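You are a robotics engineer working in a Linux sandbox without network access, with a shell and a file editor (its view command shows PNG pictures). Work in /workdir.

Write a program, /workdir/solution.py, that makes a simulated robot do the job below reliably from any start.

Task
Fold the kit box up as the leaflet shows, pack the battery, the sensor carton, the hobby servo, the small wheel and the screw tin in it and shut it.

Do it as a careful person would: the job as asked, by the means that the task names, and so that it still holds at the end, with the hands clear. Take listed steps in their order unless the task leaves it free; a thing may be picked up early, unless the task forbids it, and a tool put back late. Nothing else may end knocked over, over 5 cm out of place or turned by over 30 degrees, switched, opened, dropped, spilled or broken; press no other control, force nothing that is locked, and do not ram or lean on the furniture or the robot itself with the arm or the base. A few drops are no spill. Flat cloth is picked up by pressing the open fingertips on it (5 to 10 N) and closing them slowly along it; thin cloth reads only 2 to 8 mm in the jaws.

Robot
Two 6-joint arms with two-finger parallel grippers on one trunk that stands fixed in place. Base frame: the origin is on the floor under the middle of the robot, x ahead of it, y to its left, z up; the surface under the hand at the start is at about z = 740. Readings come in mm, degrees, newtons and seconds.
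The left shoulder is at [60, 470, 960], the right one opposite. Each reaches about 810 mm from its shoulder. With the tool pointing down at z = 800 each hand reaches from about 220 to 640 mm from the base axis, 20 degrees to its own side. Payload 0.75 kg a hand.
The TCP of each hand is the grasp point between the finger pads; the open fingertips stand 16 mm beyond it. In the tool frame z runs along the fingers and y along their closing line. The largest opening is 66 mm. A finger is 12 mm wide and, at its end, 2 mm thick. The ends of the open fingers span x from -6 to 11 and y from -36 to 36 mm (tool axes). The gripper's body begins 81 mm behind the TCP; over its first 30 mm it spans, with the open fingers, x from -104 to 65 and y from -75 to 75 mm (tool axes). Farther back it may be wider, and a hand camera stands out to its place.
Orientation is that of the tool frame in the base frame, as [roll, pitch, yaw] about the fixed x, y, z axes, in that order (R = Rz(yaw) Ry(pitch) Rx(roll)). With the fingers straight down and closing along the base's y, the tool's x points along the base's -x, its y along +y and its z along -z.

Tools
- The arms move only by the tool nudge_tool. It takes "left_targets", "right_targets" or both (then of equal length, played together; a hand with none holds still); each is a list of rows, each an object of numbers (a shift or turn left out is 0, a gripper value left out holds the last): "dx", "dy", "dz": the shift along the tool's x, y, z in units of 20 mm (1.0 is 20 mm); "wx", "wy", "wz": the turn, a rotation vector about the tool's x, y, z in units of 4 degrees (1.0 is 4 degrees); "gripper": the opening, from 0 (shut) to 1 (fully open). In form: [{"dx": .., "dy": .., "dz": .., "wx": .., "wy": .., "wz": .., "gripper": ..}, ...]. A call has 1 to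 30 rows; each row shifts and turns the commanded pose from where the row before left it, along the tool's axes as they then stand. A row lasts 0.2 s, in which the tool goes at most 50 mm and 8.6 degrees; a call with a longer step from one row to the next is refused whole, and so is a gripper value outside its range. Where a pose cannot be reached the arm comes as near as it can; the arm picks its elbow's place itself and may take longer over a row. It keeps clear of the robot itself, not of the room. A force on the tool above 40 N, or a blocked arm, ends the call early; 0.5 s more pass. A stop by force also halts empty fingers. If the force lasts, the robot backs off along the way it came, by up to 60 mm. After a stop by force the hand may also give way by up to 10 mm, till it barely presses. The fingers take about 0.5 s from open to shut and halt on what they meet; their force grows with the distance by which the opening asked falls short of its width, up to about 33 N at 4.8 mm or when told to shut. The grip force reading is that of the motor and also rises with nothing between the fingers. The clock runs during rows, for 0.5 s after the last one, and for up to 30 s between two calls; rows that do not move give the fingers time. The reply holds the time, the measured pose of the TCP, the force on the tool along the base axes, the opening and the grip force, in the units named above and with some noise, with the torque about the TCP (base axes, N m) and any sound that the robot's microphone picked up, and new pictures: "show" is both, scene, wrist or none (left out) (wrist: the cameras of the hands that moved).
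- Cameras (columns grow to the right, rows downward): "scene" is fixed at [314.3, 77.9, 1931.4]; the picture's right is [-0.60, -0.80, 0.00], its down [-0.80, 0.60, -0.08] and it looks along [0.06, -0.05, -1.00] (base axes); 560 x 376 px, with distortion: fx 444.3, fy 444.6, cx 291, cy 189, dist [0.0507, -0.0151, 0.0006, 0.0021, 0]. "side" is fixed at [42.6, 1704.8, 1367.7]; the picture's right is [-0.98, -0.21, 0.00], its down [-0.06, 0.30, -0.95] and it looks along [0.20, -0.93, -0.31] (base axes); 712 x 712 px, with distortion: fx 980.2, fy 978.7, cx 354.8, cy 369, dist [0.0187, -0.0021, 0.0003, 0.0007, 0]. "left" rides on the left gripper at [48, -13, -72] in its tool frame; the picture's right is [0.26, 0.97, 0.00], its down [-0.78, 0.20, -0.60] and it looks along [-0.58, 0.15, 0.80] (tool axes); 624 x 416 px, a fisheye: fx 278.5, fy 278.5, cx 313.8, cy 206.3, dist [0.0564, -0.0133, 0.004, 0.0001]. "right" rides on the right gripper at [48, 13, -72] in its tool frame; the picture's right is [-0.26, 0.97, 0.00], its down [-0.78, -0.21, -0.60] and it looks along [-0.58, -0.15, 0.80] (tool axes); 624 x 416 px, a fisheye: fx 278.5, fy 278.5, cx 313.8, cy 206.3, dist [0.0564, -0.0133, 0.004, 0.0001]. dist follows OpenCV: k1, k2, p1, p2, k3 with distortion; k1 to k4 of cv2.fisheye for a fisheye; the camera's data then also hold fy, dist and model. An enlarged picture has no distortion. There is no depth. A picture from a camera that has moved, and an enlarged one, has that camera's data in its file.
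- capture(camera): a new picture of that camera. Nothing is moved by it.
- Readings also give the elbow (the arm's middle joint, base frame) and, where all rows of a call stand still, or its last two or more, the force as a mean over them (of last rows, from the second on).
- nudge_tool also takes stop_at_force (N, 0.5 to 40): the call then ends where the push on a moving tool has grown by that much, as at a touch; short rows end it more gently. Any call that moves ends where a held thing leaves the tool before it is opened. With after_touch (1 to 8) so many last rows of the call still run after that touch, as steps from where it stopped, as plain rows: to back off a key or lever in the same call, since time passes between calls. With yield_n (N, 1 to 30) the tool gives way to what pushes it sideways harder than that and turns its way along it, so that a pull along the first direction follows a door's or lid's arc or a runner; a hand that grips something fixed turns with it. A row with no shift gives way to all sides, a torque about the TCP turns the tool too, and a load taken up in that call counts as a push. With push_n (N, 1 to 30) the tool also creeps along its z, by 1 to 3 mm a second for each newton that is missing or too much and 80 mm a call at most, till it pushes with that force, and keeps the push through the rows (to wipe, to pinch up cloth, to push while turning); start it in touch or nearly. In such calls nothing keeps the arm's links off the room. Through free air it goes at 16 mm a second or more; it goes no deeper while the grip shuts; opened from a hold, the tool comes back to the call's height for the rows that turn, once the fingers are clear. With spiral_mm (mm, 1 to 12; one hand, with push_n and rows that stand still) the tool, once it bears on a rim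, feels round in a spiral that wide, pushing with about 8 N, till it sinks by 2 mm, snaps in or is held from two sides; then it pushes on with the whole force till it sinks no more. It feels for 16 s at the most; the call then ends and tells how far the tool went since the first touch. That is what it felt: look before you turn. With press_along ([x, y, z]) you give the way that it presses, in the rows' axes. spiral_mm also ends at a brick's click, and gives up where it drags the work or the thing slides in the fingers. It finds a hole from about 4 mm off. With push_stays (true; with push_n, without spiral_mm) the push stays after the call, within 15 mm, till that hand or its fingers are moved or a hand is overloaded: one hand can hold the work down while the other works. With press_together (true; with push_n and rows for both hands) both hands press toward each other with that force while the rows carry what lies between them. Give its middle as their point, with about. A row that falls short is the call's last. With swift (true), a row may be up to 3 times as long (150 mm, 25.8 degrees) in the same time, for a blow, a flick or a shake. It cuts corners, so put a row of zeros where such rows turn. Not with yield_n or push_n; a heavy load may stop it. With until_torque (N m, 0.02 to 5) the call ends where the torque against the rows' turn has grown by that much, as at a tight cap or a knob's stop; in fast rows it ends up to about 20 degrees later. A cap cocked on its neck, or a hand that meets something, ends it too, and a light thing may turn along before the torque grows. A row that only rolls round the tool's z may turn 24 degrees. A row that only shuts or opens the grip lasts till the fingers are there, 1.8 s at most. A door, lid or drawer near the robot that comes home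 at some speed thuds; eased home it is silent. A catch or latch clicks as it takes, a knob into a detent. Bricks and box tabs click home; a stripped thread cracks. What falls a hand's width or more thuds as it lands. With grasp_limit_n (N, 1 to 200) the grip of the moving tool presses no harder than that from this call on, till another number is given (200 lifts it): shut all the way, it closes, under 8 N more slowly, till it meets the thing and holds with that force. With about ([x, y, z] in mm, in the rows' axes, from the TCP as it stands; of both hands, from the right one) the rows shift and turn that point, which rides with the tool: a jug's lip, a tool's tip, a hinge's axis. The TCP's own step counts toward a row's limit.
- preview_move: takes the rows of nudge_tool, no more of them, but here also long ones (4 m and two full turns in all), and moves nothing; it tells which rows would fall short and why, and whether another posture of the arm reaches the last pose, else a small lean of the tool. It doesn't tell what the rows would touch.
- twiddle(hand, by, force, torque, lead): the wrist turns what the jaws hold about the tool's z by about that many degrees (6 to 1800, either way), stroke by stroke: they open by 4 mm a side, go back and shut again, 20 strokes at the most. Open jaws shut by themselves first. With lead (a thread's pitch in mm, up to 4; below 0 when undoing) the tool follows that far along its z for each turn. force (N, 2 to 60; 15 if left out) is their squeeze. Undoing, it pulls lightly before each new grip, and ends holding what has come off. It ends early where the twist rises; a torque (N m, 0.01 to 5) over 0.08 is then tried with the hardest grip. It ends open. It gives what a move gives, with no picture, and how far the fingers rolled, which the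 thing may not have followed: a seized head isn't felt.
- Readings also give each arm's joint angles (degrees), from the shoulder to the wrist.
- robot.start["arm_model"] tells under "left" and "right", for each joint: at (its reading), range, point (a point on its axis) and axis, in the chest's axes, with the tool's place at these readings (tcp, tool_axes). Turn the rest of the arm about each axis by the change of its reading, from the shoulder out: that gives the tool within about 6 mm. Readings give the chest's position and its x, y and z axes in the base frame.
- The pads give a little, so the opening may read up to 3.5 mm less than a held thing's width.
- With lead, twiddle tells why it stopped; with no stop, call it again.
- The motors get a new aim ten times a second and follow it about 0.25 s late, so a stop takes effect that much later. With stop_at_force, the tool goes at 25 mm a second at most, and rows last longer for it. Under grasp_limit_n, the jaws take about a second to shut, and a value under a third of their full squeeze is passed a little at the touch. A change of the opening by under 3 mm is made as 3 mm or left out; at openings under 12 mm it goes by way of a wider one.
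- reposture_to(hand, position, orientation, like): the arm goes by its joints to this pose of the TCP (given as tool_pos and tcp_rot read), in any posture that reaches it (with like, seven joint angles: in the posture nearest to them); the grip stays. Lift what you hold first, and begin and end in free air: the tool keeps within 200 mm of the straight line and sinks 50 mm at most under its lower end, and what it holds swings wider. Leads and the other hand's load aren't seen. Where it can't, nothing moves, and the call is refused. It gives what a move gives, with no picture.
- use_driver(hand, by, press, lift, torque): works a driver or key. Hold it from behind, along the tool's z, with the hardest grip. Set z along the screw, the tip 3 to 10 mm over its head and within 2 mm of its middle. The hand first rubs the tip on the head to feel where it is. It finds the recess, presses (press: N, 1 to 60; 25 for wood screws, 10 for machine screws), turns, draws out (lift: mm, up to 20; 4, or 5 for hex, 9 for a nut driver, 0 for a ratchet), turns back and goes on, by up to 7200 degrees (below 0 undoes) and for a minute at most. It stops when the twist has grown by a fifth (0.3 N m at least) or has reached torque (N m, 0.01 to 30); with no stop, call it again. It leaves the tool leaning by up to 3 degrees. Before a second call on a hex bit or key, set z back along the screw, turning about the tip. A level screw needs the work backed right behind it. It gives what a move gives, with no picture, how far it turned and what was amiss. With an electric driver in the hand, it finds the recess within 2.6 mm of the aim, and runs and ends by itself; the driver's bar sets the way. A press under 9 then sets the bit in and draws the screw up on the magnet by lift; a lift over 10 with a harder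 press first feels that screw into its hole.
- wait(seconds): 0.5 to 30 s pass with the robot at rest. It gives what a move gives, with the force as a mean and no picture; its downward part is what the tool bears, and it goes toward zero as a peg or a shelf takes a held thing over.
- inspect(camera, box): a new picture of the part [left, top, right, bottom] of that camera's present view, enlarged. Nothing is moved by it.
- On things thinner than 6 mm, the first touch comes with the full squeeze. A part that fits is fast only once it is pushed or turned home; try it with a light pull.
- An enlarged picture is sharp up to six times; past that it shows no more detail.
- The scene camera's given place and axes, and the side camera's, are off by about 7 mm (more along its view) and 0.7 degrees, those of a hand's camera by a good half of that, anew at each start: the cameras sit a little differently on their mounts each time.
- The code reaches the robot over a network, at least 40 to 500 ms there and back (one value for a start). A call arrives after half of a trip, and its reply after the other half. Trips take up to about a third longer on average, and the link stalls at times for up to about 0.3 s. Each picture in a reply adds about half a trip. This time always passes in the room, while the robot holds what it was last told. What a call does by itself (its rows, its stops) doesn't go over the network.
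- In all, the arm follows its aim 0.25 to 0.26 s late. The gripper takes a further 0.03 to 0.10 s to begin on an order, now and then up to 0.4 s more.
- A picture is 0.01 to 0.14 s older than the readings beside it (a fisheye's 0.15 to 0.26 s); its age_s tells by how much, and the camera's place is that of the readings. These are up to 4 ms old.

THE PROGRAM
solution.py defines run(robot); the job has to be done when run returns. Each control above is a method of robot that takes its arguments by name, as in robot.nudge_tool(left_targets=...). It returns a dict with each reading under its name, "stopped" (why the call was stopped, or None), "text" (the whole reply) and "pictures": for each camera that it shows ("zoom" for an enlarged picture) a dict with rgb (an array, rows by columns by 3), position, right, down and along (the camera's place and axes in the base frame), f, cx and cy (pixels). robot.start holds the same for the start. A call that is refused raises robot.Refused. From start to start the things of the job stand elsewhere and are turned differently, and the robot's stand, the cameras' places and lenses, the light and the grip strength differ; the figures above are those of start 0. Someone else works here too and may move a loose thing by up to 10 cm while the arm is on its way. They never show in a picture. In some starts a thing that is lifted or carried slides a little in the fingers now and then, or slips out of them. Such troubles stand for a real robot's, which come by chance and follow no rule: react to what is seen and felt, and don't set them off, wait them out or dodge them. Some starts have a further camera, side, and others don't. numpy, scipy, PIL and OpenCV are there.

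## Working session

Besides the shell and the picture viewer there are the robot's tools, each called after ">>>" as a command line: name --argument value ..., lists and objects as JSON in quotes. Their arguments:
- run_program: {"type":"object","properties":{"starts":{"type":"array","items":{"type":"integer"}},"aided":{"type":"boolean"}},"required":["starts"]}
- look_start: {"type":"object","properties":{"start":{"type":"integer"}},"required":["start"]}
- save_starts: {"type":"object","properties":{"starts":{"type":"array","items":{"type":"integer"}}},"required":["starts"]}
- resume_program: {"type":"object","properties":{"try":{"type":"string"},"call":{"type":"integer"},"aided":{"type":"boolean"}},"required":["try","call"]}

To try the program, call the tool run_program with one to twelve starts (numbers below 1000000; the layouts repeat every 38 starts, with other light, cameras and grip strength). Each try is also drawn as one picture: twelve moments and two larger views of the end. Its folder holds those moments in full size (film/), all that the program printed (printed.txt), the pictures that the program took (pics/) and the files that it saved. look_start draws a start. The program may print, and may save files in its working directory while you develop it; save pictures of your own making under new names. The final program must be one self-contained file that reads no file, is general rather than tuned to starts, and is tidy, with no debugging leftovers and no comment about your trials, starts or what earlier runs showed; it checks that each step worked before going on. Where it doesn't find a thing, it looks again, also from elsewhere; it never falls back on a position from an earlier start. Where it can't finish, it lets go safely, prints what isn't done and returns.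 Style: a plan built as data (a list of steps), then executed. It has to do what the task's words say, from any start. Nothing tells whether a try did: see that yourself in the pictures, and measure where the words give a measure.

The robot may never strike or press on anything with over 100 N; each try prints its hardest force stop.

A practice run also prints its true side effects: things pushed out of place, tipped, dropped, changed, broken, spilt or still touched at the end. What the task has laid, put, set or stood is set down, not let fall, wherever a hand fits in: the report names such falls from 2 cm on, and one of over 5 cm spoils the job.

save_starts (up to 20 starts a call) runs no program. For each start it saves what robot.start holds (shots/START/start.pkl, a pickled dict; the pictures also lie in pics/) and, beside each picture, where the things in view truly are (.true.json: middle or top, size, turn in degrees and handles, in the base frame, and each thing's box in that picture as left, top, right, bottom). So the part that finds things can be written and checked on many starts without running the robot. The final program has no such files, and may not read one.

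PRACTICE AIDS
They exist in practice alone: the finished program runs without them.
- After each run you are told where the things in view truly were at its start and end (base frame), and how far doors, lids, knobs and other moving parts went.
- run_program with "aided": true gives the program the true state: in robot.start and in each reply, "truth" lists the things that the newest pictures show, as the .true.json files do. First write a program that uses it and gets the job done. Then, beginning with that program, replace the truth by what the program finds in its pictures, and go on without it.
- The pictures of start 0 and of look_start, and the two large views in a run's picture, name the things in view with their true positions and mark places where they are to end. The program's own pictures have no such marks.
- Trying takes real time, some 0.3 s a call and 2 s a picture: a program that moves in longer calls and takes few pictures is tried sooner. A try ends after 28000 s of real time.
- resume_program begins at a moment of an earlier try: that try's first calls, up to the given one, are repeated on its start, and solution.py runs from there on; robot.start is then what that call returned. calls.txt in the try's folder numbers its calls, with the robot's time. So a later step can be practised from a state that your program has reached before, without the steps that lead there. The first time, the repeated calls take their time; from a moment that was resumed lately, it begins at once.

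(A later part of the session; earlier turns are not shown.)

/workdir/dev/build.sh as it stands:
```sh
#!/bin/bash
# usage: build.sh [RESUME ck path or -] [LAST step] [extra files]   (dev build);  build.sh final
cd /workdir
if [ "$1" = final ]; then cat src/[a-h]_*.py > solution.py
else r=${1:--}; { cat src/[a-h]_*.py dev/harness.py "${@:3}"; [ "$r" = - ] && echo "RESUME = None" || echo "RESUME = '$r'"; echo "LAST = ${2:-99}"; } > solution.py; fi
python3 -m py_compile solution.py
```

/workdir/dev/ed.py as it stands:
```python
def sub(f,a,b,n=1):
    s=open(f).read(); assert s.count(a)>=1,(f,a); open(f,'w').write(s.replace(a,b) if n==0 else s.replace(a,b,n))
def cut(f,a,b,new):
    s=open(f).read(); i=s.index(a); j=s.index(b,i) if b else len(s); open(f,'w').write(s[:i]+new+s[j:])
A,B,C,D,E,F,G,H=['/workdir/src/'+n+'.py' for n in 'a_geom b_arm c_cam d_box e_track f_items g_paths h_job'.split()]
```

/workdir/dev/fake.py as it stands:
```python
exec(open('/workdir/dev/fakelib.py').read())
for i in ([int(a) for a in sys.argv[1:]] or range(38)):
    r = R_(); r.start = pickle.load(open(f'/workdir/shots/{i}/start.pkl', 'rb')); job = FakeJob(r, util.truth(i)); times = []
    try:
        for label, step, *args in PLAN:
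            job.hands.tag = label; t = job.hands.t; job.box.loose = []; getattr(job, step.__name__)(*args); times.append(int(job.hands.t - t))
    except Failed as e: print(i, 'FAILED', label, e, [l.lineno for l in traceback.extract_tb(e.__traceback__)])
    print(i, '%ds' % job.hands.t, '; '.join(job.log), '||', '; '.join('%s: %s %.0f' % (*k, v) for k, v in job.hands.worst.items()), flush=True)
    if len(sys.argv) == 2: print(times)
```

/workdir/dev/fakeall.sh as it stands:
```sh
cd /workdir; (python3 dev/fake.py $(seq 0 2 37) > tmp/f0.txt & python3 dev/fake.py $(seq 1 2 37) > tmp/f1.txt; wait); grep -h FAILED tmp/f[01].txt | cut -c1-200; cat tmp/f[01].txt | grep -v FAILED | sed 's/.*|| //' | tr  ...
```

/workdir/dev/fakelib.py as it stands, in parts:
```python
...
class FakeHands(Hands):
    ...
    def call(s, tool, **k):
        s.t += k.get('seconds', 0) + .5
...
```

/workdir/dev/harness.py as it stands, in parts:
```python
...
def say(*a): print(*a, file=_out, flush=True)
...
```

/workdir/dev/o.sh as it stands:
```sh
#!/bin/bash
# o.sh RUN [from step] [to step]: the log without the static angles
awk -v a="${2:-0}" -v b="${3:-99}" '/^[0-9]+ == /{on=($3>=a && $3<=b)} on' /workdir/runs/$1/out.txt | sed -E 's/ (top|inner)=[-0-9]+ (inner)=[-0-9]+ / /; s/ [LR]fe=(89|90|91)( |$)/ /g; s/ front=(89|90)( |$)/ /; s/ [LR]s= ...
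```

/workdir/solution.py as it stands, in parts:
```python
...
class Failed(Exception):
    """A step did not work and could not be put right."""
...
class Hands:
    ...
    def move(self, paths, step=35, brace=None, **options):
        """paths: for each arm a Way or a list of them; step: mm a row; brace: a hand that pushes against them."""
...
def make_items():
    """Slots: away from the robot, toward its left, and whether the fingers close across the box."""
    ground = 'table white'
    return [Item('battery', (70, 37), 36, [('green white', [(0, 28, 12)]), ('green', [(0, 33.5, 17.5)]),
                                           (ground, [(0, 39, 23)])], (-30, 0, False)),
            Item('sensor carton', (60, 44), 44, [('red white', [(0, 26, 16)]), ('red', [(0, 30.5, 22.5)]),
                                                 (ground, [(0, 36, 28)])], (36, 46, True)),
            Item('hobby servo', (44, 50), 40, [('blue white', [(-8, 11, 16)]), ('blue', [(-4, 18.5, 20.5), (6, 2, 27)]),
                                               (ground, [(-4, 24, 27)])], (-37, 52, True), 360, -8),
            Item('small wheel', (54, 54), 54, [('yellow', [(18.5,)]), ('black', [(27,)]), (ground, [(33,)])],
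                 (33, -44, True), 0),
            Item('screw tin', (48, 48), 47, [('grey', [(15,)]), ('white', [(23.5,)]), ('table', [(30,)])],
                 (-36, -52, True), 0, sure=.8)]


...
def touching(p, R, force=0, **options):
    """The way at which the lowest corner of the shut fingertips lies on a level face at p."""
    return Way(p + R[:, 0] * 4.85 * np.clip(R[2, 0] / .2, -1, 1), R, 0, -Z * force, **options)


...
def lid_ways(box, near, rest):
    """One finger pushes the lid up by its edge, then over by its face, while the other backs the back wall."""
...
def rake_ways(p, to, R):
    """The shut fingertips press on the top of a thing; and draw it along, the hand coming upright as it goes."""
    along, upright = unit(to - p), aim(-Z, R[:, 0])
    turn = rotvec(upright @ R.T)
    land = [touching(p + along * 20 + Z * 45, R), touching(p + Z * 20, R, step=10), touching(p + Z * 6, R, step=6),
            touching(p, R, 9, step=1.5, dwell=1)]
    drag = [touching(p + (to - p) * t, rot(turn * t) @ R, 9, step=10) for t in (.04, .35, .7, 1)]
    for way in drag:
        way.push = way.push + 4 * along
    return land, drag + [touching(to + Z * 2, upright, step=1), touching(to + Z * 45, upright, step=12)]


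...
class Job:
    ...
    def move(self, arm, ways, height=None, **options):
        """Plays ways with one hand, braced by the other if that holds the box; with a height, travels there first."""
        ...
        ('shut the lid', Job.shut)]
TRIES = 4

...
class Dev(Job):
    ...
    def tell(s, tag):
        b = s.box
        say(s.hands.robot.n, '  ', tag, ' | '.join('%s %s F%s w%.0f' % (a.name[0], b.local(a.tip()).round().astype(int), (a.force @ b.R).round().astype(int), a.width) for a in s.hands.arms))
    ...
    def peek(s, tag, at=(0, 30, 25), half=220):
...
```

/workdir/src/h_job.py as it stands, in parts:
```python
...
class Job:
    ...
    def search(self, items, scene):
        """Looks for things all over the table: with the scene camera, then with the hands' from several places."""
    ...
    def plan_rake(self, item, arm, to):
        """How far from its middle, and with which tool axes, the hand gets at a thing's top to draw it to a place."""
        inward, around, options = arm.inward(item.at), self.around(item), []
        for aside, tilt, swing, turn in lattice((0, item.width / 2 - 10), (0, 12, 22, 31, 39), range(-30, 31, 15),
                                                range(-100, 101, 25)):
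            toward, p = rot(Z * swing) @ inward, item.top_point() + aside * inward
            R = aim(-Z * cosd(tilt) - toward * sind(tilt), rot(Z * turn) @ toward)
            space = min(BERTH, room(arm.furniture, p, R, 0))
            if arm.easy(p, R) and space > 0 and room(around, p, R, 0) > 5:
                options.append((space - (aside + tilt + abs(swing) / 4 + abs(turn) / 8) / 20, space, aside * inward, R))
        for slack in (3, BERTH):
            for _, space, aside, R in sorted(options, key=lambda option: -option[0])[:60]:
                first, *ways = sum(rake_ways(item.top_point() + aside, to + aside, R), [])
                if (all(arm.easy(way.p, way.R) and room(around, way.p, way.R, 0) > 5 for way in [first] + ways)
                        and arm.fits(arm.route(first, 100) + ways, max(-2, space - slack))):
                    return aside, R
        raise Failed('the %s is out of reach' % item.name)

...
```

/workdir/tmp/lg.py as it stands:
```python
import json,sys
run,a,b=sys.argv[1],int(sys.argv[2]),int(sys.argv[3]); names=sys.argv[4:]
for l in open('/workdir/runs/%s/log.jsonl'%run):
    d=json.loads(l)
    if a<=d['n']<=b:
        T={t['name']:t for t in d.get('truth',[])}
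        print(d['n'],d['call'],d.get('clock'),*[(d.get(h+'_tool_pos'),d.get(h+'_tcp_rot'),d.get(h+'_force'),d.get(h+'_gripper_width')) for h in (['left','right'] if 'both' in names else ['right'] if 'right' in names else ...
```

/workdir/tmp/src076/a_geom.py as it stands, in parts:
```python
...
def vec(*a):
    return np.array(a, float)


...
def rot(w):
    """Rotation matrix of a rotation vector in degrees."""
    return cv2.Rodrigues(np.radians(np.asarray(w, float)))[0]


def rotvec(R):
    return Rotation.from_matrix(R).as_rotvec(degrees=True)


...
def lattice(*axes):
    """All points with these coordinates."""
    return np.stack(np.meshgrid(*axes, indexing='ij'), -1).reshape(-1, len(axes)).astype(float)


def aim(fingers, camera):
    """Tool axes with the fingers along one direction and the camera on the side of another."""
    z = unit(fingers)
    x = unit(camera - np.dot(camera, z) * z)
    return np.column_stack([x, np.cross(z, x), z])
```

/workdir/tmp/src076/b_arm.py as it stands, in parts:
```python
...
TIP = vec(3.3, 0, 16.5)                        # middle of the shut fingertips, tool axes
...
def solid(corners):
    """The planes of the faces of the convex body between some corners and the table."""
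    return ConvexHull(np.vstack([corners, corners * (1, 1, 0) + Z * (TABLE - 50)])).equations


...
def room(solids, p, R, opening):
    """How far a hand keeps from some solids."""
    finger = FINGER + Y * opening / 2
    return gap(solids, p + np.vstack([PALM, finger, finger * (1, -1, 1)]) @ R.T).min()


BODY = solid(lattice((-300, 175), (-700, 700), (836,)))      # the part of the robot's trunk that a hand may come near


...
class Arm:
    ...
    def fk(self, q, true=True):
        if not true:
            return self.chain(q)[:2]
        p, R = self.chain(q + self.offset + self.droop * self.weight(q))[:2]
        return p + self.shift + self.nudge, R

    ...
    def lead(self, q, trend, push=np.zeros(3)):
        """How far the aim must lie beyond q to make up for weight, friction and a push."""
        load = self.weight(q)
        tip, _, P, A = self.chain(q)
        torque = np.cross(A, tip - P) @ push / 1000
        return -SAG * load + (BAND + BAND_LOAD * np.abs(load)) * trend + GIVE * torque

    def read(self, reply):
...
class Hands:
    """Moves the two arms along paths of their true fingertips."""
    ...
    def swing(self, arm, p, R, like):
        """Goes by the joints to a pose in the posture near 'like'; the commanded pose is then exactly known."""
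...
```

```bash
cd /workdir && cat dev/x4.py; cat dev/fakelib.py
```

```text
def run(robot):
    hands = Hands(robot)
    say('chest', robot.start['chest position'])
    for arm in hands.arms:
        hands.swing(arm, vec(330, arm.side * 200, 900), aim(-Z, Y * arm.side), arm.home)
    hands.swing(hands.right, vec(330, -400, 1000), aim(-Z, -Y), hands.right.home)
    arm = hands.left
    box = Box(368, 50, 180)
    first = True
    for pitch in (0, 12, 20):
      for tilt in (-10, -4, 2, 6):
        R = Cut(box, (SIDE, -50), (1, 0), (0, -1), pitch).R(tilt)
        out = []
        for z in (730, 740, 750, 770):
            xs = np.arange(290, 199, -4.)
            p0, R0 = arm.fk(arm.aimed, False); p0 = p0 - R0 @ TIP
            rows = []
            for x in xs:
                p1 = vec(x, 100, z) - R @ TIP
                v = np.r_[R0.T @ (p1 - p0) / 20, rotvec(R0.T @ R) / 4]
                rows.append(dict(zip(('dx', 'dy', 'dz', 'wx', 'wy', 'wz'), map(float, v)))); p0, R0 = p1, R
            r = robot.preview_move(left_targets=rows)
            if first: say(r['text'][:900]); first = False
            m = re.search(r"row (\d+)[^;]*?body", r['text'])
            out.append(xs[int(m[1]) - 1] if m else None)
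        say(pitch, tilt, out)
# kinematic check of the whole plan on the 38 layouts: reach, joint limits, gaps between the hands, hands vs items
exec(open('/workdir/dev/off.py').read())
for f in sorted(glob.glob('/workdir/src/[g-h]_*.py')): exec(open(f).read())
src = open('/workdir/dev/fold2.py').read(); exec(src[:src.index('class Cut')])
import traceback
def links(arm, q):
    p, R, P, A = arm.chain(q); return np.vstack([P[2] + np.outer(np.linspace(0, 1, 8), P[4] - P[2])]), p, R
class FakeHands(Hands):
    def __init__(s, robot): super().__init__(robot); s.worst = {}; s.tag = ''; s.t = 0; s.job = None
    def note(s, key, v, lim):
        if v < lim:
            k = (s.tag, key); s.worst[k] = min(s.worst.get(k, 1e9), v)
            if os.environ.get('V'): print('   ', s.tag, key, int(v), *[(a.name[0], s.job.box.local(a.tip()).astype(int), (a.pose()[1][:, 0] @ s.job.box.R).round(1)) for a in s.arms])
    def body(s, arm):
        p, R = arm.fk(arm.q + arm.lead(arm.q, np.zeros(6), arm.push), False); P = p + lattice((-38, 28), (-75, 75), (-88, -120)) @ R.T; low = P[:, 2].min()
        return P[:, 0].min() - 175 + 16 * (low > 838) if low < 870 else 99
    def call(s, tool, **k):
        s.t += k.get('seconds', 0) + .5
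    def swing(s, arm, p, R, like):
        q = arm.ik(p, R, like)
        if q is None or not arm.allowed(q): raise Failed('swing')
        arm.q = q; arm.goal = p, R; arm.push = np.zeros(3); s.t += 3
    def play(s, tracks, **k):
        n = max(map(len, tracks.values())); s.t += n * .2 + .9 * np.ceil(n / 30)
        for i in range(n):
            for arm, tr in tracks.items():
                arm.q, arm.grip, arm.push = tr[min(i, len(tr) - 1)]; arm.width = arm.grip
                if arm.grip == 0 and s.job.gripped.get(arm): arm.width = s.job.gripped[arm]
                elif arm.grip and i == n - 1: s.job.gripped.pop(arm, None)
                s.note(arm.name + ' q5', arm.q[4], 12); s.note(arm.name + ' q3', arm.q[2], 18); s.note('body', s.body(arm), 3); s.note('room', room(arm.furniture[1:], *arm.pose(), arm.grip), 10)
            if i % 2 and i < n - 1: continue
            (fa, pa, Ra), (fb, pb, Rb) = links(s.left, s.left.q), links(s.right, s.right.q)
            if np.linalg.norm(pa - pb) < 450:
                A = hand_points(s.left, pa, Ra, s.left.width); B = hand_points(s.right, pb, Rb, s.right.width)
                s.note('gap', min(hand_gap(s.left, pa, Ra, s.left.width, B), hand_gap(s.right, pb, Rb, s.right.width, A), hand_gap(s.left, pa, Ra, 0, fb, False) - 25, hand_gap(s.right, pb, Rb, 0, fa, False) - 25), 15)
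            for arm in tracks:
                p, R = arm.pose()
                if p[2] < TABLE + 26:
                    for it in s.job.items.values():
                        if it.name not in s.tag and 'room' not in s.tag and 'pack' not in s.tag and 'shut' not in s.tag: s.note('item ' + it.name, min(np.linalg.norm((p + e * R[:, 1] * arm.width / 2 - it.at)[:2]) for e in (1, -1)) - it.radius, 10)
class FakeJob(Job):
    def __init__(s, robot, T):
        super().__init__(robot); s.hands = FakeHands(robot); s.hands.job = s; s.T = T; s.gripped = {}; s.log = []
    def view(s, arm, way=None, height=110):
        if way is not None: s.move(arm, arm.eased(Way(way.p, way.R, OPENING, dwell=1)), height)
    def look(s, arm, *ways, creases=(), folds=None, height=110):
        for way in ways: s.view(arm, way, height)
        if 'back' in creases:
            s.lids = getattr(s, 'lids', 0) + 1; s.box.fold.update(zip(('back', 'lid'), [(0, 0), (4, 2), (90, 90)][s.lids - 1]))
    def gauge_gap(s):
        s.look(s.front, s.vantage(-130, 130, 27, 100), height=80); s.view(s.front, s.vantage(-190, 50, 30), 80)
        return 91 if s.box.fold['lid'] < 80 else 55, vec(-268, 106)
    def survey(s):
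        b = s.T['kit box']; s.box.at = vec(*b['centre'][:2], b['yaw'])
        s.near = 1 if cosd(s.box.at[2]) < 0 else -1; s.front, s.rear = s.hands.arms[::s.near]
        v = View(s.hands.robot.start['pictures']['scene']); pl = Plan(v, *TOP, 10., 0); s.stand = find_stand(v)
        t = pl.maps['table'] > .6; y = pl.maps['yellow'] > .6; e = np.flatnonzero(t[:55].sum(1) < 16).max() + 1
        if find_bin(y) is None: y[74:90, 118:130] = True
        t[:e] = False; t[e:e + 42, 8:-12] = ~y[e:e + 42, 8:-12]; s.seen = {'table': t, 'yellow': y}; s.lay_out(); s.log.append('x %d %d edge %d' % (s.window[FAR][1] - 12, s.window[NEAR][1] - 12, e * 10 - 150))
        for n, it in s.items.items():
            t = s.T[n]; it.at = vec(*t['centre'][:2], t['yaw'] + 90 * (n == 'hobby servo')); it.find = lambda *a, it=it: (it.at.copy(), 1.)
        s.hands.move({arm: arm.route(Way(vec(300, arm.side * 380, 990), aim(-Z, -X), OPENING), 150) for arm in s.hands.arms})
    def free_places(s, item, arm, *k):
        p = super().free_places(item, arm, *k); s.log.append('%s %s->%s' % (item.name.split()[-1], item.at[:2].astype(int), p[0, :2].astype(int))); return p
    def rake(s, item, arm):
        s.log.append('RAKE'); super().rake(item, arm); s.log.append('%s' % item.at[:2].astype(int))
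    def slide(s, y, which, focus):
        was = s.box.at.copy(); super().slide(y, which, focus); e = os.environ.get('E')
        if np.any(was != s.box.at):
            s.log.append('S')
            if e: d = vec(*eval(e)); p = s.box.point(0, focus, 0); s.box.at = s.box.at + d; s.box.at[0] += p[0] + d[0] - s.box.point(0, focus, 0)[0]
    def move(s, arm, ways, height=None, **k):
        if k.get('grasp_limit_n') == 25: s.gripped[arm] = s.cur.width - 1
        if k.get('grasp_limit_n') == 200 and height == 130: s.gripped[arm] = 8
        if isinstance(ways, list) and any(abs(w.push[2] + 27) < .1 for w in ways) and 'inner' in s.hands.tag: s.hands.clicks += 2
        super().move(arm, ways, height, **k)
    def grasp(s, item): s.cur = item; return super().grasp(item)
class R_: Refused = KeyError
```

```bash
cd /workdir && cat > dev/x9.py <<'E'
def run(robot):
    hands = Hands(robot)
    for arm in hands.arms:
        hands.swing(arm, vec(330, arm.side * 300, 900), aim(-Z, -X), arm.home)
    res = []
    for arm, ys in ((hands.left, (100, 220, 320, 400, 470, 530)), (hands.right, (-320, -470))):
      for y in ys:
        for yaw in (-100, -60, -30, 0, 30, 60, 100):
            R = aim(-Z, rot(Z * yaw) @ -X); out = []
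            for z in (745, 765, 790, 830):
                xs = np.arange(300, 183, -4.)
                p0, R0 = arm.fk(arm.aimed, False); p0 = p0 - R0 @ TIP
                rows = []
                for x in xs:
                    p1 = vec(x, y, z) - R @ TIP
                    v = np.r_[R0.T @ (p1 - p0) / 20, rotvec(R0.T @ R) / 4]
                    rows.append(dict(zip(('dx', 'dy', 'dz', 'wx', 'wy', 'wz'), map(float, v)))); p0, R0 = p1, R
                r = robot.preview_move(**{arm.name + '_targets': rows})
                m = re.search(r"row (\d+)([^;]*)", r['text'])
                out.append('%d%s' % (xs[int(m[1]) - 1], 'b' if 'body' in m[2] else '?') if m else '-'); res.append((y, yaw, z, r['text'][:300]))
            say(y, yaw, *out)
    pickle.dump(res, open('res.pkl', 'wb'))
E
dev/build.sh - 99 dev/x9.py
```

```text
(no output)
```

>>> run_program --starts '[11]' --aided true

```text
start 11: the program ran to its end; ended at 21 s after 226 calls; force stops 0; side effects: none; picture: runs/077_start11/film.png
truly, at the start (base frame, mm): kit box middle [385.0, 176.0, 741.0], turned 178.0 degrees; battery middle [512.0, 483.0, 749.0], turned 173.0 degrees; kit box inside top [385.0, 174.0, 743.0], turned 178.0 degrees; sensor carton middle [362.0, 506.0, 750.0], turned 83.0 degrees; hobby servo middle [224.0, 496.0, 750.0], turned 60.0 degrees; small wheel middle [270.0, -242.0, 750.0], turned 129.0 degrees; screw tin middle [439.0, -257.0, 750.0], turned 158.0 degrees; kit box inner wall middle [391.0, 358.0, 741.0], turned to -0.0 degrees (shut 90.0, open 0.0); kit box wall top middle [390.0, 329.0, 741.0], turned to -0.0 degrees (shut 90.0, open 0.0); kit box front wall middle [389.0, 299.0, 741.0], turned to -0.0 degrees (shut 90.0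, open 0.0); kit box right front ear middle [271.0, 302.0, 741.0], turned to -0.0 degrees (shut 90.0, open 0.0); kit box left front ear middle [507.0, 295.0, 741.0], turned to -0.0 degrees (shut 90.0, open 0.0); kit box right back ear middle [263.0, 57.0, 741.0], turned to 0.0 degrees (shut 90.0, open 0.0); kit box right lid wing middle [269.0, -65.0, 741.0], turned to 0.0 degrees (shut 90.0, open 0.0); kit box back wall middle [381.0, 53.0, 741.0], turned to -0.0 degrees (shut 90.0, open 0.0); kit box lid middle [377.0, -65.0, 741.0], turned to 0.0 degrees (shut 90.0, open 0.0)
truly, at the end (base frame, mm): kit box middle [385.0, 176.0, 741.0], turned 178.0 degrees; battery middle [512.0, 483.0, 749.0], turned 173.0 degrees; kit box inside top [385.0, 174.0, 743.0], turned 178.0 degrees; sensor carton middle [362.0, 506.0, 750.0], turned 83.0 degrees; hobby servo middle [224.0, 496.0, 750.0], turned 60.0 degrees; small wheel middle [270.0, -242.0, 750.0], turned 129.0 degrees; screw tin middle [439.0, -257.0, 750.0], turned 158.0 degrees; kit box right front ear middle [271.0, 302.0, 741.0], turned to -0.0 degrees (shut 90.0, open 0.0); kit box front wall middle [389.0, 299.0, 741.0], turned to -0.0 degrees (shut 90.0, open 0.0); kit box wall top middle [390.0, 329.0, 741.0], turned to -0.0 degrees (shut 90.0, open 0.0); kit box inner wall middle [391.0, 358.0, 741.0], turned to -0.0 degrees (shut 90.0, open 0.0); kit box lid flap middle [373.0, -178.0, 741.0], turned to 0.0 degrees (shut 90.0, open 0.0); kit box right side middle [267.0, 180.0, 741.0], turned to 0.0 degrees (shut 90.0, open 0.0); kit box left front ear middle [507.0, 295.0, 741.0], turned to -0.0 degrees (shut 90.0, open 0.0); kit box left side middle [503.0, 172.0, 741.0], turned to 0.0 degrees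 (shut 90.0, open 0.0); kit box lid middle [377.0, -65.0, 741.0], turned to 0.0 degrees (shut 90.0, open 0.0)
truly, parts that move: kit box inner wall turns from 90 (shut) to 0 (open) degrees: -0 at the start, -0 to -0 on the way, -0 at the end; kit box wall top turns from 90 (shut) to 0 (open) degrees: -0 at the start, -0 to -0 on the way, -0 at the end; kit box front wall turns from 90 (shut) to 0 (open) degrees: -0 at the start, -0 to -0 on the way, -0 at the end; kit box right front ear turns from 90 (shut) to 0 (open) degrees: -0 at the start, -0 to -0 on the way, -0 at the end; kit box left front ear turns from 90 (shut) to 0 (open) degrees: -0 at the start, -0 to -0 on the way, -0 at the end; kit box right back ear turns from 90 (shut) to 0 (open) degrees: 0 at the start, 0 to 0 on the way, 0 at the end; kit box right lid wing turns from 90 (shut) to 0 (open) degrees: 0 at the start, 0 to 0 on the way, 0 at the end; kit box back wall turns from 90 (shut) to 0 (open) degrees: -0 at the start, -0 to -0 on the way, -0 at the end
```

```bash
cd /workdir && cat runs/077_start11/out.txt | awk '{y=$1; $1=""; a[y]=a[y] " |" $0; if(!(y in s)){s[y]=1;o[n++]=y}} END{for(i=0;i<n;i++) print o[i] a[o[i]]}'
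```

```text
100 | -100 248b 236b 228b 208b | -60 244b 236b 228b 208b | -30 224b 224b 212b 196b | 0 228b 196b 188b - | 30 224b 224b 212b 196b | 60 244b 236b 228b 208b | 100 248b 236b 228b 208b
220 | -100 248b 236b 228b 208b | -60 244b 236b 228b 208b | -30 224b 224b 212b 196b | 0 228b 196b 188b - | 30 224b 224b 212b 196b | 60 244b 236b 228b 208b | 100 248b 236b 228b 208b
320 | -100 248b 236b 228b 208b | -60 244b 236b 228b 208b | -30 224b 224b 212b 196b | 0 228b 196b 188b - | 30 224b 224b 212b 196b | 60 244b 236b 228b 208b | 100 248b 236b 228b 208b
400 | -100 248b 236b 228b 208b | -60 244b 236b 228b 208b | -30 224b 224b 212b 196b | 0 228b 200b 188b - | 30 224b 224b 216b 204b | 60 244b 236b 228b 212b | 100 248b 236b 228b 212b
470 | -100 248b 240b 236b 216b | -60 244b 236b 232b 216b | -30 224b 224b 220b 204b | 0 228b 224b 216b 184b | 30 224b 224b 216b 208b | 60 244b 236b 236b 220b | 100 248b 240b 236b 220b
530 | -100 248b 236b 236b 220b | -60 244b 236b 232b 216b | -30 224b 224b 220b 208b | 0 228b 224b 216b - | 30 224b 224b 212b 196b | 60 244b 236b 228b 208b | 100 248b 236b 236b 216b
-320 | -100 248b 236b 228b 208b | -60 244b 236b 228b 208b | -30 224b 224b 212b 196b | 0 228b 196b 188b - | 30 224b 224b 212b 196b | 60 244b 236b 228b 208b | 100 248b 236b 228b 208b
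-470 | -100 248b 240b 236b 220b | -60 244b 236b 236b 220b | -30 224b 224b 216b 208b | 0 228b 224b 216b 184b | 30 224b 224b 220b 204b | 60 244b 236b 232b 216b | 100 248b 240b 236b 216b
```

```bash
cd /workdir && python3 - <<'E'
exec(open('/workdir/dev/ed.py').read())
sub(B,"""BODY = solid(lattice((-300, 175), (-700, 700), (836,)))      # the part of the robot's trunk that a hand may come near""",
"""# the part of the robot's trunk that a hand may come near
BODY = solid(np.vstack([lattice((-300, x), (-700, 700), (z,)) for x, z in ((175, 836), (135, 935))]))""")
sub(H,"(0, 12, 22, 31, 39), range(-30, 31, 15),\n                                                range(-100, 101, 25)):","(-22, -12, 0, 12, 22, 31, 39),\n                                                range(-30, 31, 15), range(-100, 101, 25)):")
sub(H,"(aside + tilt + abs(swing)","(aside + abs(tilt) + abs(swing)")
f='/workdir/dev/fakelib.py'
cut(f,"        p, R = arm.fk(arm.q + arm.lead(arm.q, np.zeros(6), arm.push), False); P","    def call(s, tool","        return room([BODY], *arm.fk(arm.q + arm.lead(arm.q, np.zeros(6), arm.push), False), 0)\n")
E
bash dev/fakeall.sh
```

```text
     37 fold down the inner wall: gap 10
      1 fold down the inner wall: gap 11
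     38 fold up the far side: gap 13
     38 fold up the far wing: gap 14
moves 67
```

```bash
cd /workdir && cat tmp/f[01].txt | grep RAKE | sed 's/||.*//; s/ S;//g; s/ S / /' | sort -n | cut -c1-260; dev/o.sh 076_start6 15 17 | cut -c1-170 | head -70
```

```text
1 968s x 374 398 edge 210; tin [ 546 -292]->[ 560 -310]; RAKE; carton [578 318]->[480 320]; [480 320] 
3 844s x 398 398 edge 270; RAKE; carton [636 255]->[540 220]; [540 220] 
4 836s x 398 398 edge 230; RAKE; carton [635 277]->[550 240]; [550 240] 
6 997s x 378 398 edge 200; wheel [ 272 -225]->[ 320 -380]; tin [ 451 -281]->[ 520 -350]; RAKE; battery [252 477]->[320 480]; [320 480] 
11 895s x 395 398 edge 190; wheel [ 270 -242]->[ 320 -380]; tin [ 439 -257]->[ 440 -380]; RAKE; battery [512 483]->[440 440]; [440 440]; RAKE; servo [224 496]->[320 500]; [320 490] 
12 950s x 375 398 edge 200; RAKE; servo [237 262]->[320 260]; [320 270] 
13 969s x 382 398 edge 190; RAKE; battery [633 260]->[460 200]; [460 200]; RAKE; wheel [ 241 -423]->[ 320 -520]; [ 320 -520] 
15 987s x 356 398 edge 190; RAKE; wheel [ 255 -309]->[ 320 -320]; [ 320 -320]; wheel [ 320 -320]->[ 320 -380]; RAKE; tin [ 597 -202]->[ 570 -280]; [ 570 -280] 
16 854s x 398 398 edge 270; battery [458 367]->[460 400]; RAKE; carton [593 356]->[530 400]; [530 400] 
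18 847s x 398 398 edge 230; RAKE; battery [686 201]->[550 230]; [550 230]; RAKE; tin [ 250 -398]->[ 320 -410]; [ 320 -410] 
19 839s x 398 398 edge 270; RAKE; carton [643 337]->[580 300]; [580 300] 
22 849s x 398 398 edge 280; RAKE; carton [641 297]->[580 300]; [580 300]; RAKE; servo [608 443]->[550 440]; [550 440] 
23 979s x 356 398 edge 190; servo [249 221]->[320 460]; RAKE; tin [ 252 -434]->[ 320 -430]; [ 320 -430] 
24 848s x 388 398 edge 210; RAKE; carton [660 325]->[540 290]; [540 290] 
25 986s x 377 398 edge 180; wheel [ 281 -290]->[ 320 -400]; tin [ 373 -337]->[ 400 -380]; RAKE; servo [481 387]->[470 380]; [460 390] 
27 855s x 406 406 edge 340; servo [390 314]->[380 340]; RAKE; carton [642 329]->[590 330]; [590 330] 
29 862s x 398 398 edge 290; tin [ 313 -299]->[ 320 -380]; RAKE; servo [730 236]->[580 290]; [580 290] 
32 983s x 357 398 edge 200; wheel [ 346 -332]->[ 350 -400]; RAKE; servo [245 517]->[320 520]; [320 510] 
33 933s x 387 398 edge 190; battery [520 248]->[400 340]; servo [299 259]->[320 400]; RAKE; carton [500 388]->[440 390]; [440 390]; RAKE; tin [ 626 -257]->[ 580 -330]; [ 580 -330] 
34 836s x 393 398 edge 210; RAKE; tin [ 645 -208]->[ 560 -250]; [ 560 -250] 
36 862s x 398 398 edge 200; battery [519 293]->[350 400]; RAKE; servo [244 313]->[320 420]; [320 420] 
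37 899s x 398 398 edge 190; carton [386 287]->[390 340]; RAKE; servo [245 219]->[320 250]; [320 250]; servo [320 250]->[390 430]; tin [ 489 -290]->[ 520 -350]; 
225 == 15 pack the battery t=760
227 look l [401.5 25.3 177.7] err [4.5 1.3 0.7] share 0.73/1 | 
228 look r [403.4 25.4 178.1] err [6.4 1.4 1.1] share 0.90/1 | 
229 item battery [253. 480. 120.] 0.85 true [252.0, 477.0, 749.0] -61.0
230 item battery [255. 479. 120.] 0.85 true [252.0, 477.0, 749.0] -61.0
231 miss [2.6 -1. -0.1] l [166 -449 20] F[0 0 6] w0 | r [5 306 150] F[-1 -2 -2] w66
234 item battery [253. 478. 120.] 0.85 true [252.0, 477.0, 749.0] -61.0
234 RAKE battery [253. 480. 120.] [253. 478. 120.]
235 item battery [255. 479. 120.] 0.85 true [252.0, 477.0, 749.0] -61.0
236 miss [1.2 -0.4 0. ] l [164 -449 20] F[2 -1 12] w0 | r [5 306 151] F[-1 -1 -1] w66
239 item battery [262. 481. 120.] 0.85 true [262.0, 477.0, 749.0] -61.0
239 RAKE battery [253. 478. 120.] [262. 481. 120.]
240 item battery [264. 480. 120.] 0.85 true [262.0, 477.0, 749.0] -61.0
241 miss [0.8 -1.1 -0.1] l [155 -451 20] F[1 -1 9] w0 | r [5 306 152] F[-1 0 0] w66
244 item battery [268. 481. 121.5] 0.85 true [268.0, 477.0, 749.0] -61.0
244 RAKE battery [262. 481. 120.] [268. 481. 121.5]
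245 item battery [271. 480. 120.] 0.85 true [268.0, 477.0, 749.0] -61.0
246 miss [2.2 -1.2 -0.3] l [149 -451 20] F[3 -1 17] w0 | r [5 306 152] F[0 0 0] w66
248 item battery [320. 481. 120.] 0.85 true [318.0, 477.0, 749.0] -61.0
248 RAKE battery [268. 481. 121.5] [320. 481. 120.]
249 item battery [320. 479. 120.] 0.85 true [318.0, 477.0, 749.0] -61.0
251 miss [-1.2 -0.1 0.5] l [97 -451 5] F[0 0 1] w36 | r [5 306 152] F[0 0 0] w66
253 look r [404. 25.3 178.2] err [7. 1.3 1.2] share 0.80/1 | 
254 miss [-2.5 -0.6 1.4] l [28 4 8] F[1 0 10] w36 | r [6 306 152] F[0 0 -1] w66
255 == 16 pack the sensor carton t=847
256 look r [403.9 26.2 178.3] err [6.9 2.2 1.3] share 0.87/1 | 
257 item sensor carton [483. 460. 81.5] 0.80 true [481.0, 454.0, 750.0] 81.0
258 item sensor carton [482. 461. 81.5] 0.80 true [481.0, 454.0, 750.0] 81.0
260 miss [-1.5 -1.2 -0.4] l [-67 -438 4] F[-2 0 0] w42 | r [-1 303 151] F[1 1 0] w66
263 look r [404.6 26.1 178.2] err [7.6 2.1 1.2] share 0.69/1 | 
264 miss [0.6 -1.6 0.4] l [-35 -43 7] F[1 -1 7] w42 | r [-1 303 151] F[0 -1 0] w66
265 == 17 pack the hobby servo t=874
266 look r [404.5 26.2 178.2] err [7.5 2.2 1.2] share 0.89/1 | 
267 item hobby servo [306. 611. 20.5] 0.81 true [307.0, 605.0, 750.0] -71.0
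268 item hobby servo [305. 610. 19.] 0.81 true [307.0, 605.0, 750.0] -71.0
270 miss [-2.9 -3. -0.1] l [122 -581 4] F[-1 -1 0] w44 | r [-1 302 151] F[1 0 0] w66
270 TROUBLE the hobby servo is not properly in the fingers ['pack', 'grasp']
270 at l [122 -581 4] F[-1 -1 0] w44 | r [-1 302 151] F[1 0 0] w66
271 peek trouble flap=68 Rbe=90 Rw=96 Lbe=89 Lw=101
275 found again [404.5 26.2 178.2]
276 look r [404.5 25.8 178.2] err [7.5 1.8 1.2] share 0.86/1 | 
277 item hobby servo [307. 610. 19.] 0.81 true [308.0, 604.0, 750.0] -71.0
278 item hobby servo [308. 610. 19.] 0.81 true [308.0, 604.0, 750.0] -71.0
280 miss [-1. 0.8 0.3] l [122 -577 5] F[1 1 2] w39 | r [0 299 152] F[1 1 0] w66
282 look r [404.3 26.5 178.2] err [7.3 2.5 1.2] share 0.69/1 | 
283 miss [0.9 -1.4 1. ] l [38 -57 7] F[1 -1 10] w39 | r [-1 300 152] F[1 1 2] w66
```

```bash
cd /workdir && python3 tmp/lg.py 076_start6 231 248 | grep -v "^23[45]\|^239\|^24[045]"; grep -h "RAKE" runs/07[3-6]_*/out.txt; dev/o.sh 076_start6 17 17 | sed -n 4,6p;  python3 tmp/lg.py 076_start6 268 270 servo; python3 tmp/lg.py 076_start6 278 280 servo
```

```text
231 nudge_tool 778.7 ([254.7, 477.2, 774.1], [179.0, -0.6, 176.5], [-0.1, -0.1, 6.2], 0.0)  
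232 nudge_tool 782.5 ([333.1, 478.8, 819.2], [178.3, -0.1, 177.4], [-1.4, -0.8, -1.4], 0.0)  
233 nudge_tool 783.9 ([332.5, 480.0, 863.6], [178.0, 0.0, 176.5], [0.7, -0.2, -0.9], 66.0)  
236 nudge_tool 793.4 ([256.1, 476.5, 774.2], [179.0, -0.5, 176.4], [-2.3, 1.3, 11.9], 0.0)  
237 nudge_tool 797.2 ([333.9, 478.1, 819.7], [178.4, 0.0, 176.6], [-0.6, -0.5, -1.7], 0.0)  
238 nudge_tool 798.6 ([331.5, 482.1, 864.8], [178.1, 0.1, 176.8], [1.0, 0.2, -1.5], 66.0)  
241 nudge_tool 808.2 ([265.4, 478.0, 774.1], [179.0, 0.0, 177.4], [-0.7, 0.6, 9.4], 0.0)  
242 nudge_tool 811.7 ([335.2, 477.4, 821.2], [178.5, 0.0, 177.4], [0.3, -1.2, -1.3], 0.0)  
243 nudge_tool 813.1 ([335.1, 479.8, 864.0], [177.8, 0.3, 176.9], [1.5, -0.2, -0.7], 66.0)  
246 nudge_tool 822.7 ([271.2, 478.2, 773.9], [179.1, -0.5, 177.3], [-3.4, 1.5, 17.1], 0.0)  
247 nudge_tool 826.1 ([335.1, 477.6, 820.7], [178.4, 0.1, 177.7], [-0.6, -0.6, -2.2], 0.0)  
248 nudge_tool 827.5 ([333.5, 479.7, 865.5], [177.8, -0.1, 176.8], [1.7, 1.2, -1.6], 65.7)  
228   RAKE screw tin [ 597. -200.    0.] [ 552. -277.    0.]
174   RAKE sensor carton [594.  353.    6.5] [540.  425.    6.5]
178   RAKE sensor carton [649. 324.  11.] [584. 418.  11.]
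169   RAKE sensor carton [637. 254.  59.] [540. 475.  59.]
230   RAKE sensor carton [581. 314. 171.] [459. 311. 171.]
199   RAKE sensor carton [649. 324.  11.] [586. 415.  11.]
222   RAKE hobby servo [719. 246.  69.] [548. 438.  67.]
248   RAKE hobby servo [242.  516.  142.5] [316.  517.  142.5]
15   RAKE hobby servo [238.  261.  334.5] [239.  274.   70.5]
19   RAKE hobby servo [239.  274.   70.5] [323.  406.  334.5]
212   RAKE sensor carton [636.  277.   81.5] [538. 254.  83.]
238   RAKE sensor carton [591. 357. 173.] [442. 580. 173.]
204   RAKE battery [516. 478. 173.] [434.  432.  172.5]
218   RAKE battery [623. 263.  91.] [438. 581.  93.]
250   RAKE small wheel [ 241. -422.    0.] [ 332. -492.    0.]
234   RAKE battery [253. 480. 120.] [253. 478. 120.]
239   RAKE battery [253. 478. 120.] [262. 481. 120.]
244   RAKE battery [262. 481. 120.] [268.  481.  121.5]
248   RAKE battery [268.  481.  121.5] [320. 481. 120.]
268 item hobby servo [305. 610. 19.] 0.81 true [307.0, 605.0, 750.0] -71.0
270 miss [-2.9 -3. -0.1] l [122 -581 4] F[-1 -1 0] w44 | r [-1 302 151] F[1 0 0] w66
270 TROUBLE the hobby servo is not properly in the fingers ['pack', 'grasp']
268 nudge_tool 880.9 ([309.6, 609.6, 817.5], [178.3, -0.4, -164.8], [-0.9, 0.0, 0.4], 66.0)   ('hobby servo', [307.0, 605.0, 750.0], -71.0)
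269 nudge_tool 882.9 ([303.5, 605.6, 759.0], [178.9, -0.5, -167.0], [0.2, -0.4, 1.2], 62.0)  
270 nudge_tool 884.7 ([305.0, 606.4, 758.7], [178.8, 0.1, -167.0], [1.7, 0.4, 0.0], 44.3)  
278 nudge_tool 906.1 ([309.3, 610.6, 820.8], [178.0, -0.1, -166.3], [0.6, 0.4, 0.8], 66.0)   ('hobby servo', [308.0, 604.0, 750.0], -71.0)
279 nudge_tool 908.2 ([304.3, 603.4, 759.4], [178.6, -0.2, -166.8], [-0.5, 0.9, 0.3], 62.0)  
280 nudge_tool 910.0 ([305.9, 602.8, 759.1], [178.8, 0.0, -166.6], [-0.9, 0.3, 2.3], 39.1)  
```

```bash
cd /workdir && python3 - <<'E'
import json,glob,collections,numpy as np
d=collections.defaultdict(list)
for f in glob.glob('/workdir/runs/07[46]_*/log.jsonl'):
    m=collections.defaultdict(float)
    for l in open(f):
        r=json.loads(l)
        for h in ('left','right'):
            if h+'_force' in r and r[h+'_gripper_width']<1.5:
                k=(r['tag'][:22],h); m[k]=max(m[k],np.linalg.norm(r[h+'_force']))
    for k,v in m.items():
        if v>18: d[k].append(int(v))
for k,v in d.items(): print(k,sorted(v))
E
python3 tmp/lg.py 076_start40 103 106 both; python3 tmp/lg.py 076_start12 153 155 both
```

```text
('fold up the far side', 'right') [27, 27, 27, 28, 28, 28, 28, 28, 29, 29, 29, 29, 30, 30, 31, 31, 32, 33]
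('fold up the near side', 'right') [25, 26, 26, 26, 26, 26, 27, 27, 27, 28, 28, 29, 29, 30, 30, 30, 30, 30]
('fold in the near front', 'right') [24, 25, 26, 26, 27, 27, 28, 28, 28, 28, 28, 28, 29, 29, 29, 30, 30, 33]
('fold in the far front ', 'right') [24, 24, 24, 25, 26, 26, 26, 26, 27, 27, 27, 27, 28, 28, 28, 28, 28]
('set the sides upright', 'right') [24, 24, 24, 24, 25, 25, 25, 26, 26, 26, 26, 26, 27, 27, 28, 29, 32]
('fold up the front wall', 'right') [23, 25, 26, 26, 26, 27, 27, 27, 27, 28, 28, 29, 29, 29, 30, 32, 32]
('fold down the inner wa', 'right') [22, 23, 24, 24, 24, 24, 24, 25, 25, 25, 26, 28, 28, 29, 29, 29, 30]
('fold up the near wing', 'left') [24, 25, 26, 26, 27, 27, 28, 28, 29, 29, 29, 30, 30, 30, 30, 30, 32]
('fold up the far wing', 'left') [25, 25, 26, 26, 27, 28, 28, 29, 29, 29, 30, 30, 31, 32, 32, 34, 34]
('fold up the flap', 'left') [24, 25, 25, 26, 28, 28, 29, 30, 30, 31, 31, 31, 31, 32, 32, 33, 33]
('slide the box between ', 'left') [20, 22, 23, 23, 24, 24, 24, 24, 25, 26, 27, 27, 28, 28, 29, 30, 30]
('slide the box between ', 'right') [18, 18, 18, 18, 20, 21, 22]
('shut the lid', 'left') [25, 27, 28, 28, 29, 30, 30, 31, 31, 31, 32, 32, 33, 33, 33, 34]
('fold in the far back e', 'left') [18, 24, 25, 26, 26, 27, 27, 27, 28, 29, 29, 29, 29, 33, 35, 35]
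('fold in the near back ', 'left') [23, 23, 23, 24, 24, 24, 24, 25, 26, 26, 26, 27, 28, 29, 33]
('fold up the near side', 'left') [18, 18, 19, 20, 21, 22]
('fold in the far front ', 'left') [18, 18, 20, 20]
('pack the hobby servo', 'left') [23]
('fold in the near back ', 'right') [18, 19, 22, 22]
('fold up the flap', 'right') [18, 18, 18, 18, 20, 20, 22, 23]
('fold up the near wing', 'right') [19, 21]
('pack the sensor carton', 'left') [18]
('fold up the far wing', 'right') [20]
103 nudge_tool 322.2 ([330.8, 158.5, 888.2], [-179.7, -2.2, -174.2], [-1.3, 1.5, -0.4], 65.6) ([410.8, -35.6, 762.6], [-178.1, -21.4, 90.8], [-5.5, -5.9, 25.6], 0.0)  
104 nudge_tool 326.6 ([394.2, 239.3, 758.1], [-177.7, -2.2, -173.5], [-1.8, 2.1, 29.6], 65.1) ([411.3, -35.3, 762.5], [-178.3, -21.5, 90.9], [-3.7, -6.1, 25.6], 0.0)  
105 nudge_tool 333.5 ([392.9, 227.5, 776.2], [151.8, -2.2, -173.6], [2.3, -2.8, -4.2], 65.1) ([411.2, -35.5, 762.6], [-178.2, -21.7, 90.9], [-1.3, -1.3, 27.0], 0.0)  
106 nudge_tool 335.0 ([392.4, 232.5, 783.0], [163.8, -2.2, -173.7], [-3.1, 1.7, 0.5], 65.1) ([411.5, -35.5, 763.6], [-178.4, -21.7, 91.2], [-0.6, -1.4, -0.3], 0.0) stopped in row 5 (right hand): the force on the tool passed its limit at 40 N (the readings are from after the stop); the commanded pose is now the measured one 
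153 nudge_tool 537.3 ([392.7, 91.5, 759.3], [179.5, -19.9, -87.7], [-3.6, 4.2, 16.9], 0.0) ([394.6, -204.0, 901.3], [-179.5, 8.6, -83.7], [2.9, 1.7, -1.3], 66.0)  
154 nudge_tool 540.1 ([392.9, 91.3, 759.2], [179.6, -19.9, -87.6], [-3.5, 4.6, 17.5], 0.0) ([392.9, -236.8, 758.5], [179.9, 7.1, -83.6], [-4.0, -4.1, 20.6], 0.0)  
155 nudge_tool 541.4 ([394.4, 97.8, 762.2], [179.8, -20.4, -87.7], [-3.1, 3.0, 0.8], 0.0) ([395.0, -230.1, 759.0], [-179.7, 7.1, -83.6], [0.7, 1.7, -0.8], 0.0) stopped in row 4 (right hand): the force on the tool passed its limit at 40 N (the readings are from after the stop); the commanded pose is now the measured one 
```

```bash
cd /workdir && python3 - <<'E'
exec(open('/workdir/dev/ed.py').read())
sub(F,"(-37, 52, True), 360, -8)","(-37, 52, True), 360, -10)")
sub(G,"""            touching(p, R, 9, step=1.5, dwell=1)]
    drag = [touching(p + (to - p) * t, rot(turn * t) @ R, 9, step=10) for t in (.04, .35, .7, 1)]""","""            touching(p - Z, R, 9, step=1.5, dwell=1)]
    drag = [touching(p + (to - p) * t - 1.5 * Z, rot(turn * t) @ R, 9, step=10) for t in (.04, .35, .7, 1)]""")
E
cat > dev/x10.py <<'E'
def lower_lid(s, rest):
    over, down = lid_ways(s.box, s.near, rest)
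    s.move(s.rear, over[:-8], 110, step=20); s.tell('a'); s.peek('a')
    for w in over[-8:]:
        s.move(s.rear, w, step=20); s.peek('a')
    raise Failed('end')
Dev.lower_lid = lower_lid
E
dev/build.sh 076_start6/ck_302.pkl 99 dev/x10.py; sed -i 's/^TRIES = 4/TRIES = 1/' solution.py
```

```text
(no output)
```

>>> resume_program --try "076_start6" --call 302 --aided true

```text
start 6: the program ran to its end; ended at 1047 s after 34 calls; force stops 0; side effects: kit box lid is still touched; picture: runs/078_start6/film.png
truly, at the start (base frame, mm): kit box middle [407.0, 153.0, 741.0], turned -166.0 degrees; battery middle [252.0, 477.0, 749.0], turned -61.0 degrees; kit box inside top [407.0, 152.0, 743.0], turned -166.0 degrees; sensor carton middle [481.0, 454.0, 750.0], turned 81.0 degrees; hobby servo middle [307.0, 605.0, 750.0], turned -71.0 degrees; small wheel middle [272.0, -225.0, 750.0], turned -156.0 degrees; screw tin middle [451.0, -281.0, 750.0], turned 73.0 degrees; kit box inner wall middle [363.0, 331.0, 741.0], turned to -0.0 degrees (shut 90.0, open 0.0); kit box wall top middle [370.0, 302.0, 741.0], turned to -0.0 degrees (shut 90.0, open 0.0); kit box front wall middle [377.0, 273.0, 741.0], turned to -0.0 degrees (shut 90.0, open 0.0); kit box left front ear middle [492.0, 301.0, 741.0], turned to -0.0 degrees (shut 90.0, open 0.0); kit box right front ear middle [263.0, 244.0, 741.0], turned to -0.0 degrees (shut 90.0, open 0.0); kit box left side middle [522.0, 182.0, 741.0], turned to 0.0 degrees (shut 90.0, open 0.0); kit box right side middle [292.0, 125.0, 741.0], turned to 0.0 degrees (shut 90.0, open 0.0); kit box lid flap middle [492.0, -191.0, 741.0], turned to 0.0 degrees (shut 90.0, open 0.0)
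truly, at the end (base frame, mm): kit box middle [398.0, 28.0, 741.0], turned 178.0 degrees; battery middle [370.0, 36.0, 752.0], turned -14.0 degrees; kit box inside top [398.0, 26.0, 743.0], turned 178.0 degrees; sensor carton middle [437.0, 71.0, 753.0], turned -92.0 degrees; hobby servo middle [363.0, 81.0, 753.0], turned 176.0 degrees; small wheel middle [428.0, -4.0, 753.0], turned -99.0 degrees; screw tin middle [349.0, -2.0, 753.0], turned 139.0 degrees; kit box lid middle [395.0, -57.0, 856.0], turned to 78.1 degrees (shut 90.0, open 0.0); kit box lid flap middle [398.0, 13.0, 930.0], turned to 66.0 degrees (shut 90.0, open 0.0); kit box left lid wing middle [475.0, -42.0, 848.0], turned to 109.9 degrees (shut 90.0, open 0.0); kit box right lid wing middle [316.0, -36.0, 848.0], turned to 109.9 degrees (shut 90.0, open 0.0); kit box wall top middle [402.0, 121.0, 795.0], turned to 89.6 degrees (shut 90.0, open 0.0); kit box inner wall middle [402.0, 117.0, 768.0], turned to 89.7 degrees (shut 90.0, open 0.0); kit box front wall middle [402.0, 125.0, 768.0], turned to 89.5 degrees (shut 90.0, open 0.0); kit box left front ear middle [463.0, 119.0, 767.0], turned to 89.6 degrees (shut 90.0, open 0.0); kit box right front ear middle [340.0, 123.0, 767.0], turned to 89.6 degrees (shut 90.0, open 0.0)
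truly, parts that move: kit box inner wall turns from 90 (shut) to 0 (open) degrees: -0 at the start, -0 to 100.3 on the way, 89.7 at the end; kit box wall top turns from 90 (shut) to 0 (open) degrees: -0 at the start, -0.1 to 96.3 on the way, 89.6 at the end; kit box front wall turns from 90 (shut) to 0 (open) degrees: -0 at the start, -0.1 to 90.5 on the way, 89.5 at the end; kit box left front ear turns from 90 (shut) to 0 (open) degrees: -0 at the start, -75.5 to 150.2 on the way, 89.6 at the end; kit box right front ear turns from 90 (shut) to 0 (open) degrees: -0 at the start, -73.2 to 151.6 on the way, 89.6 at the end; kit box left side turns from 90 (shut) to 0 (open) degrees: 0 at the start, 0 to 160.1 on the way, 91.3 at the end; kit box right side turns from 90 (shut) to 0 (open) degrees: 0 at the start, 0 to 159.4 on the way, 90.3 at the end; kit box lid flap turns from 90 (shut) to 0 (open) degrees: 0 at the start, 0 to 117.9 on the way, 66 at the end
Trouble trying to shut the lid: end
```

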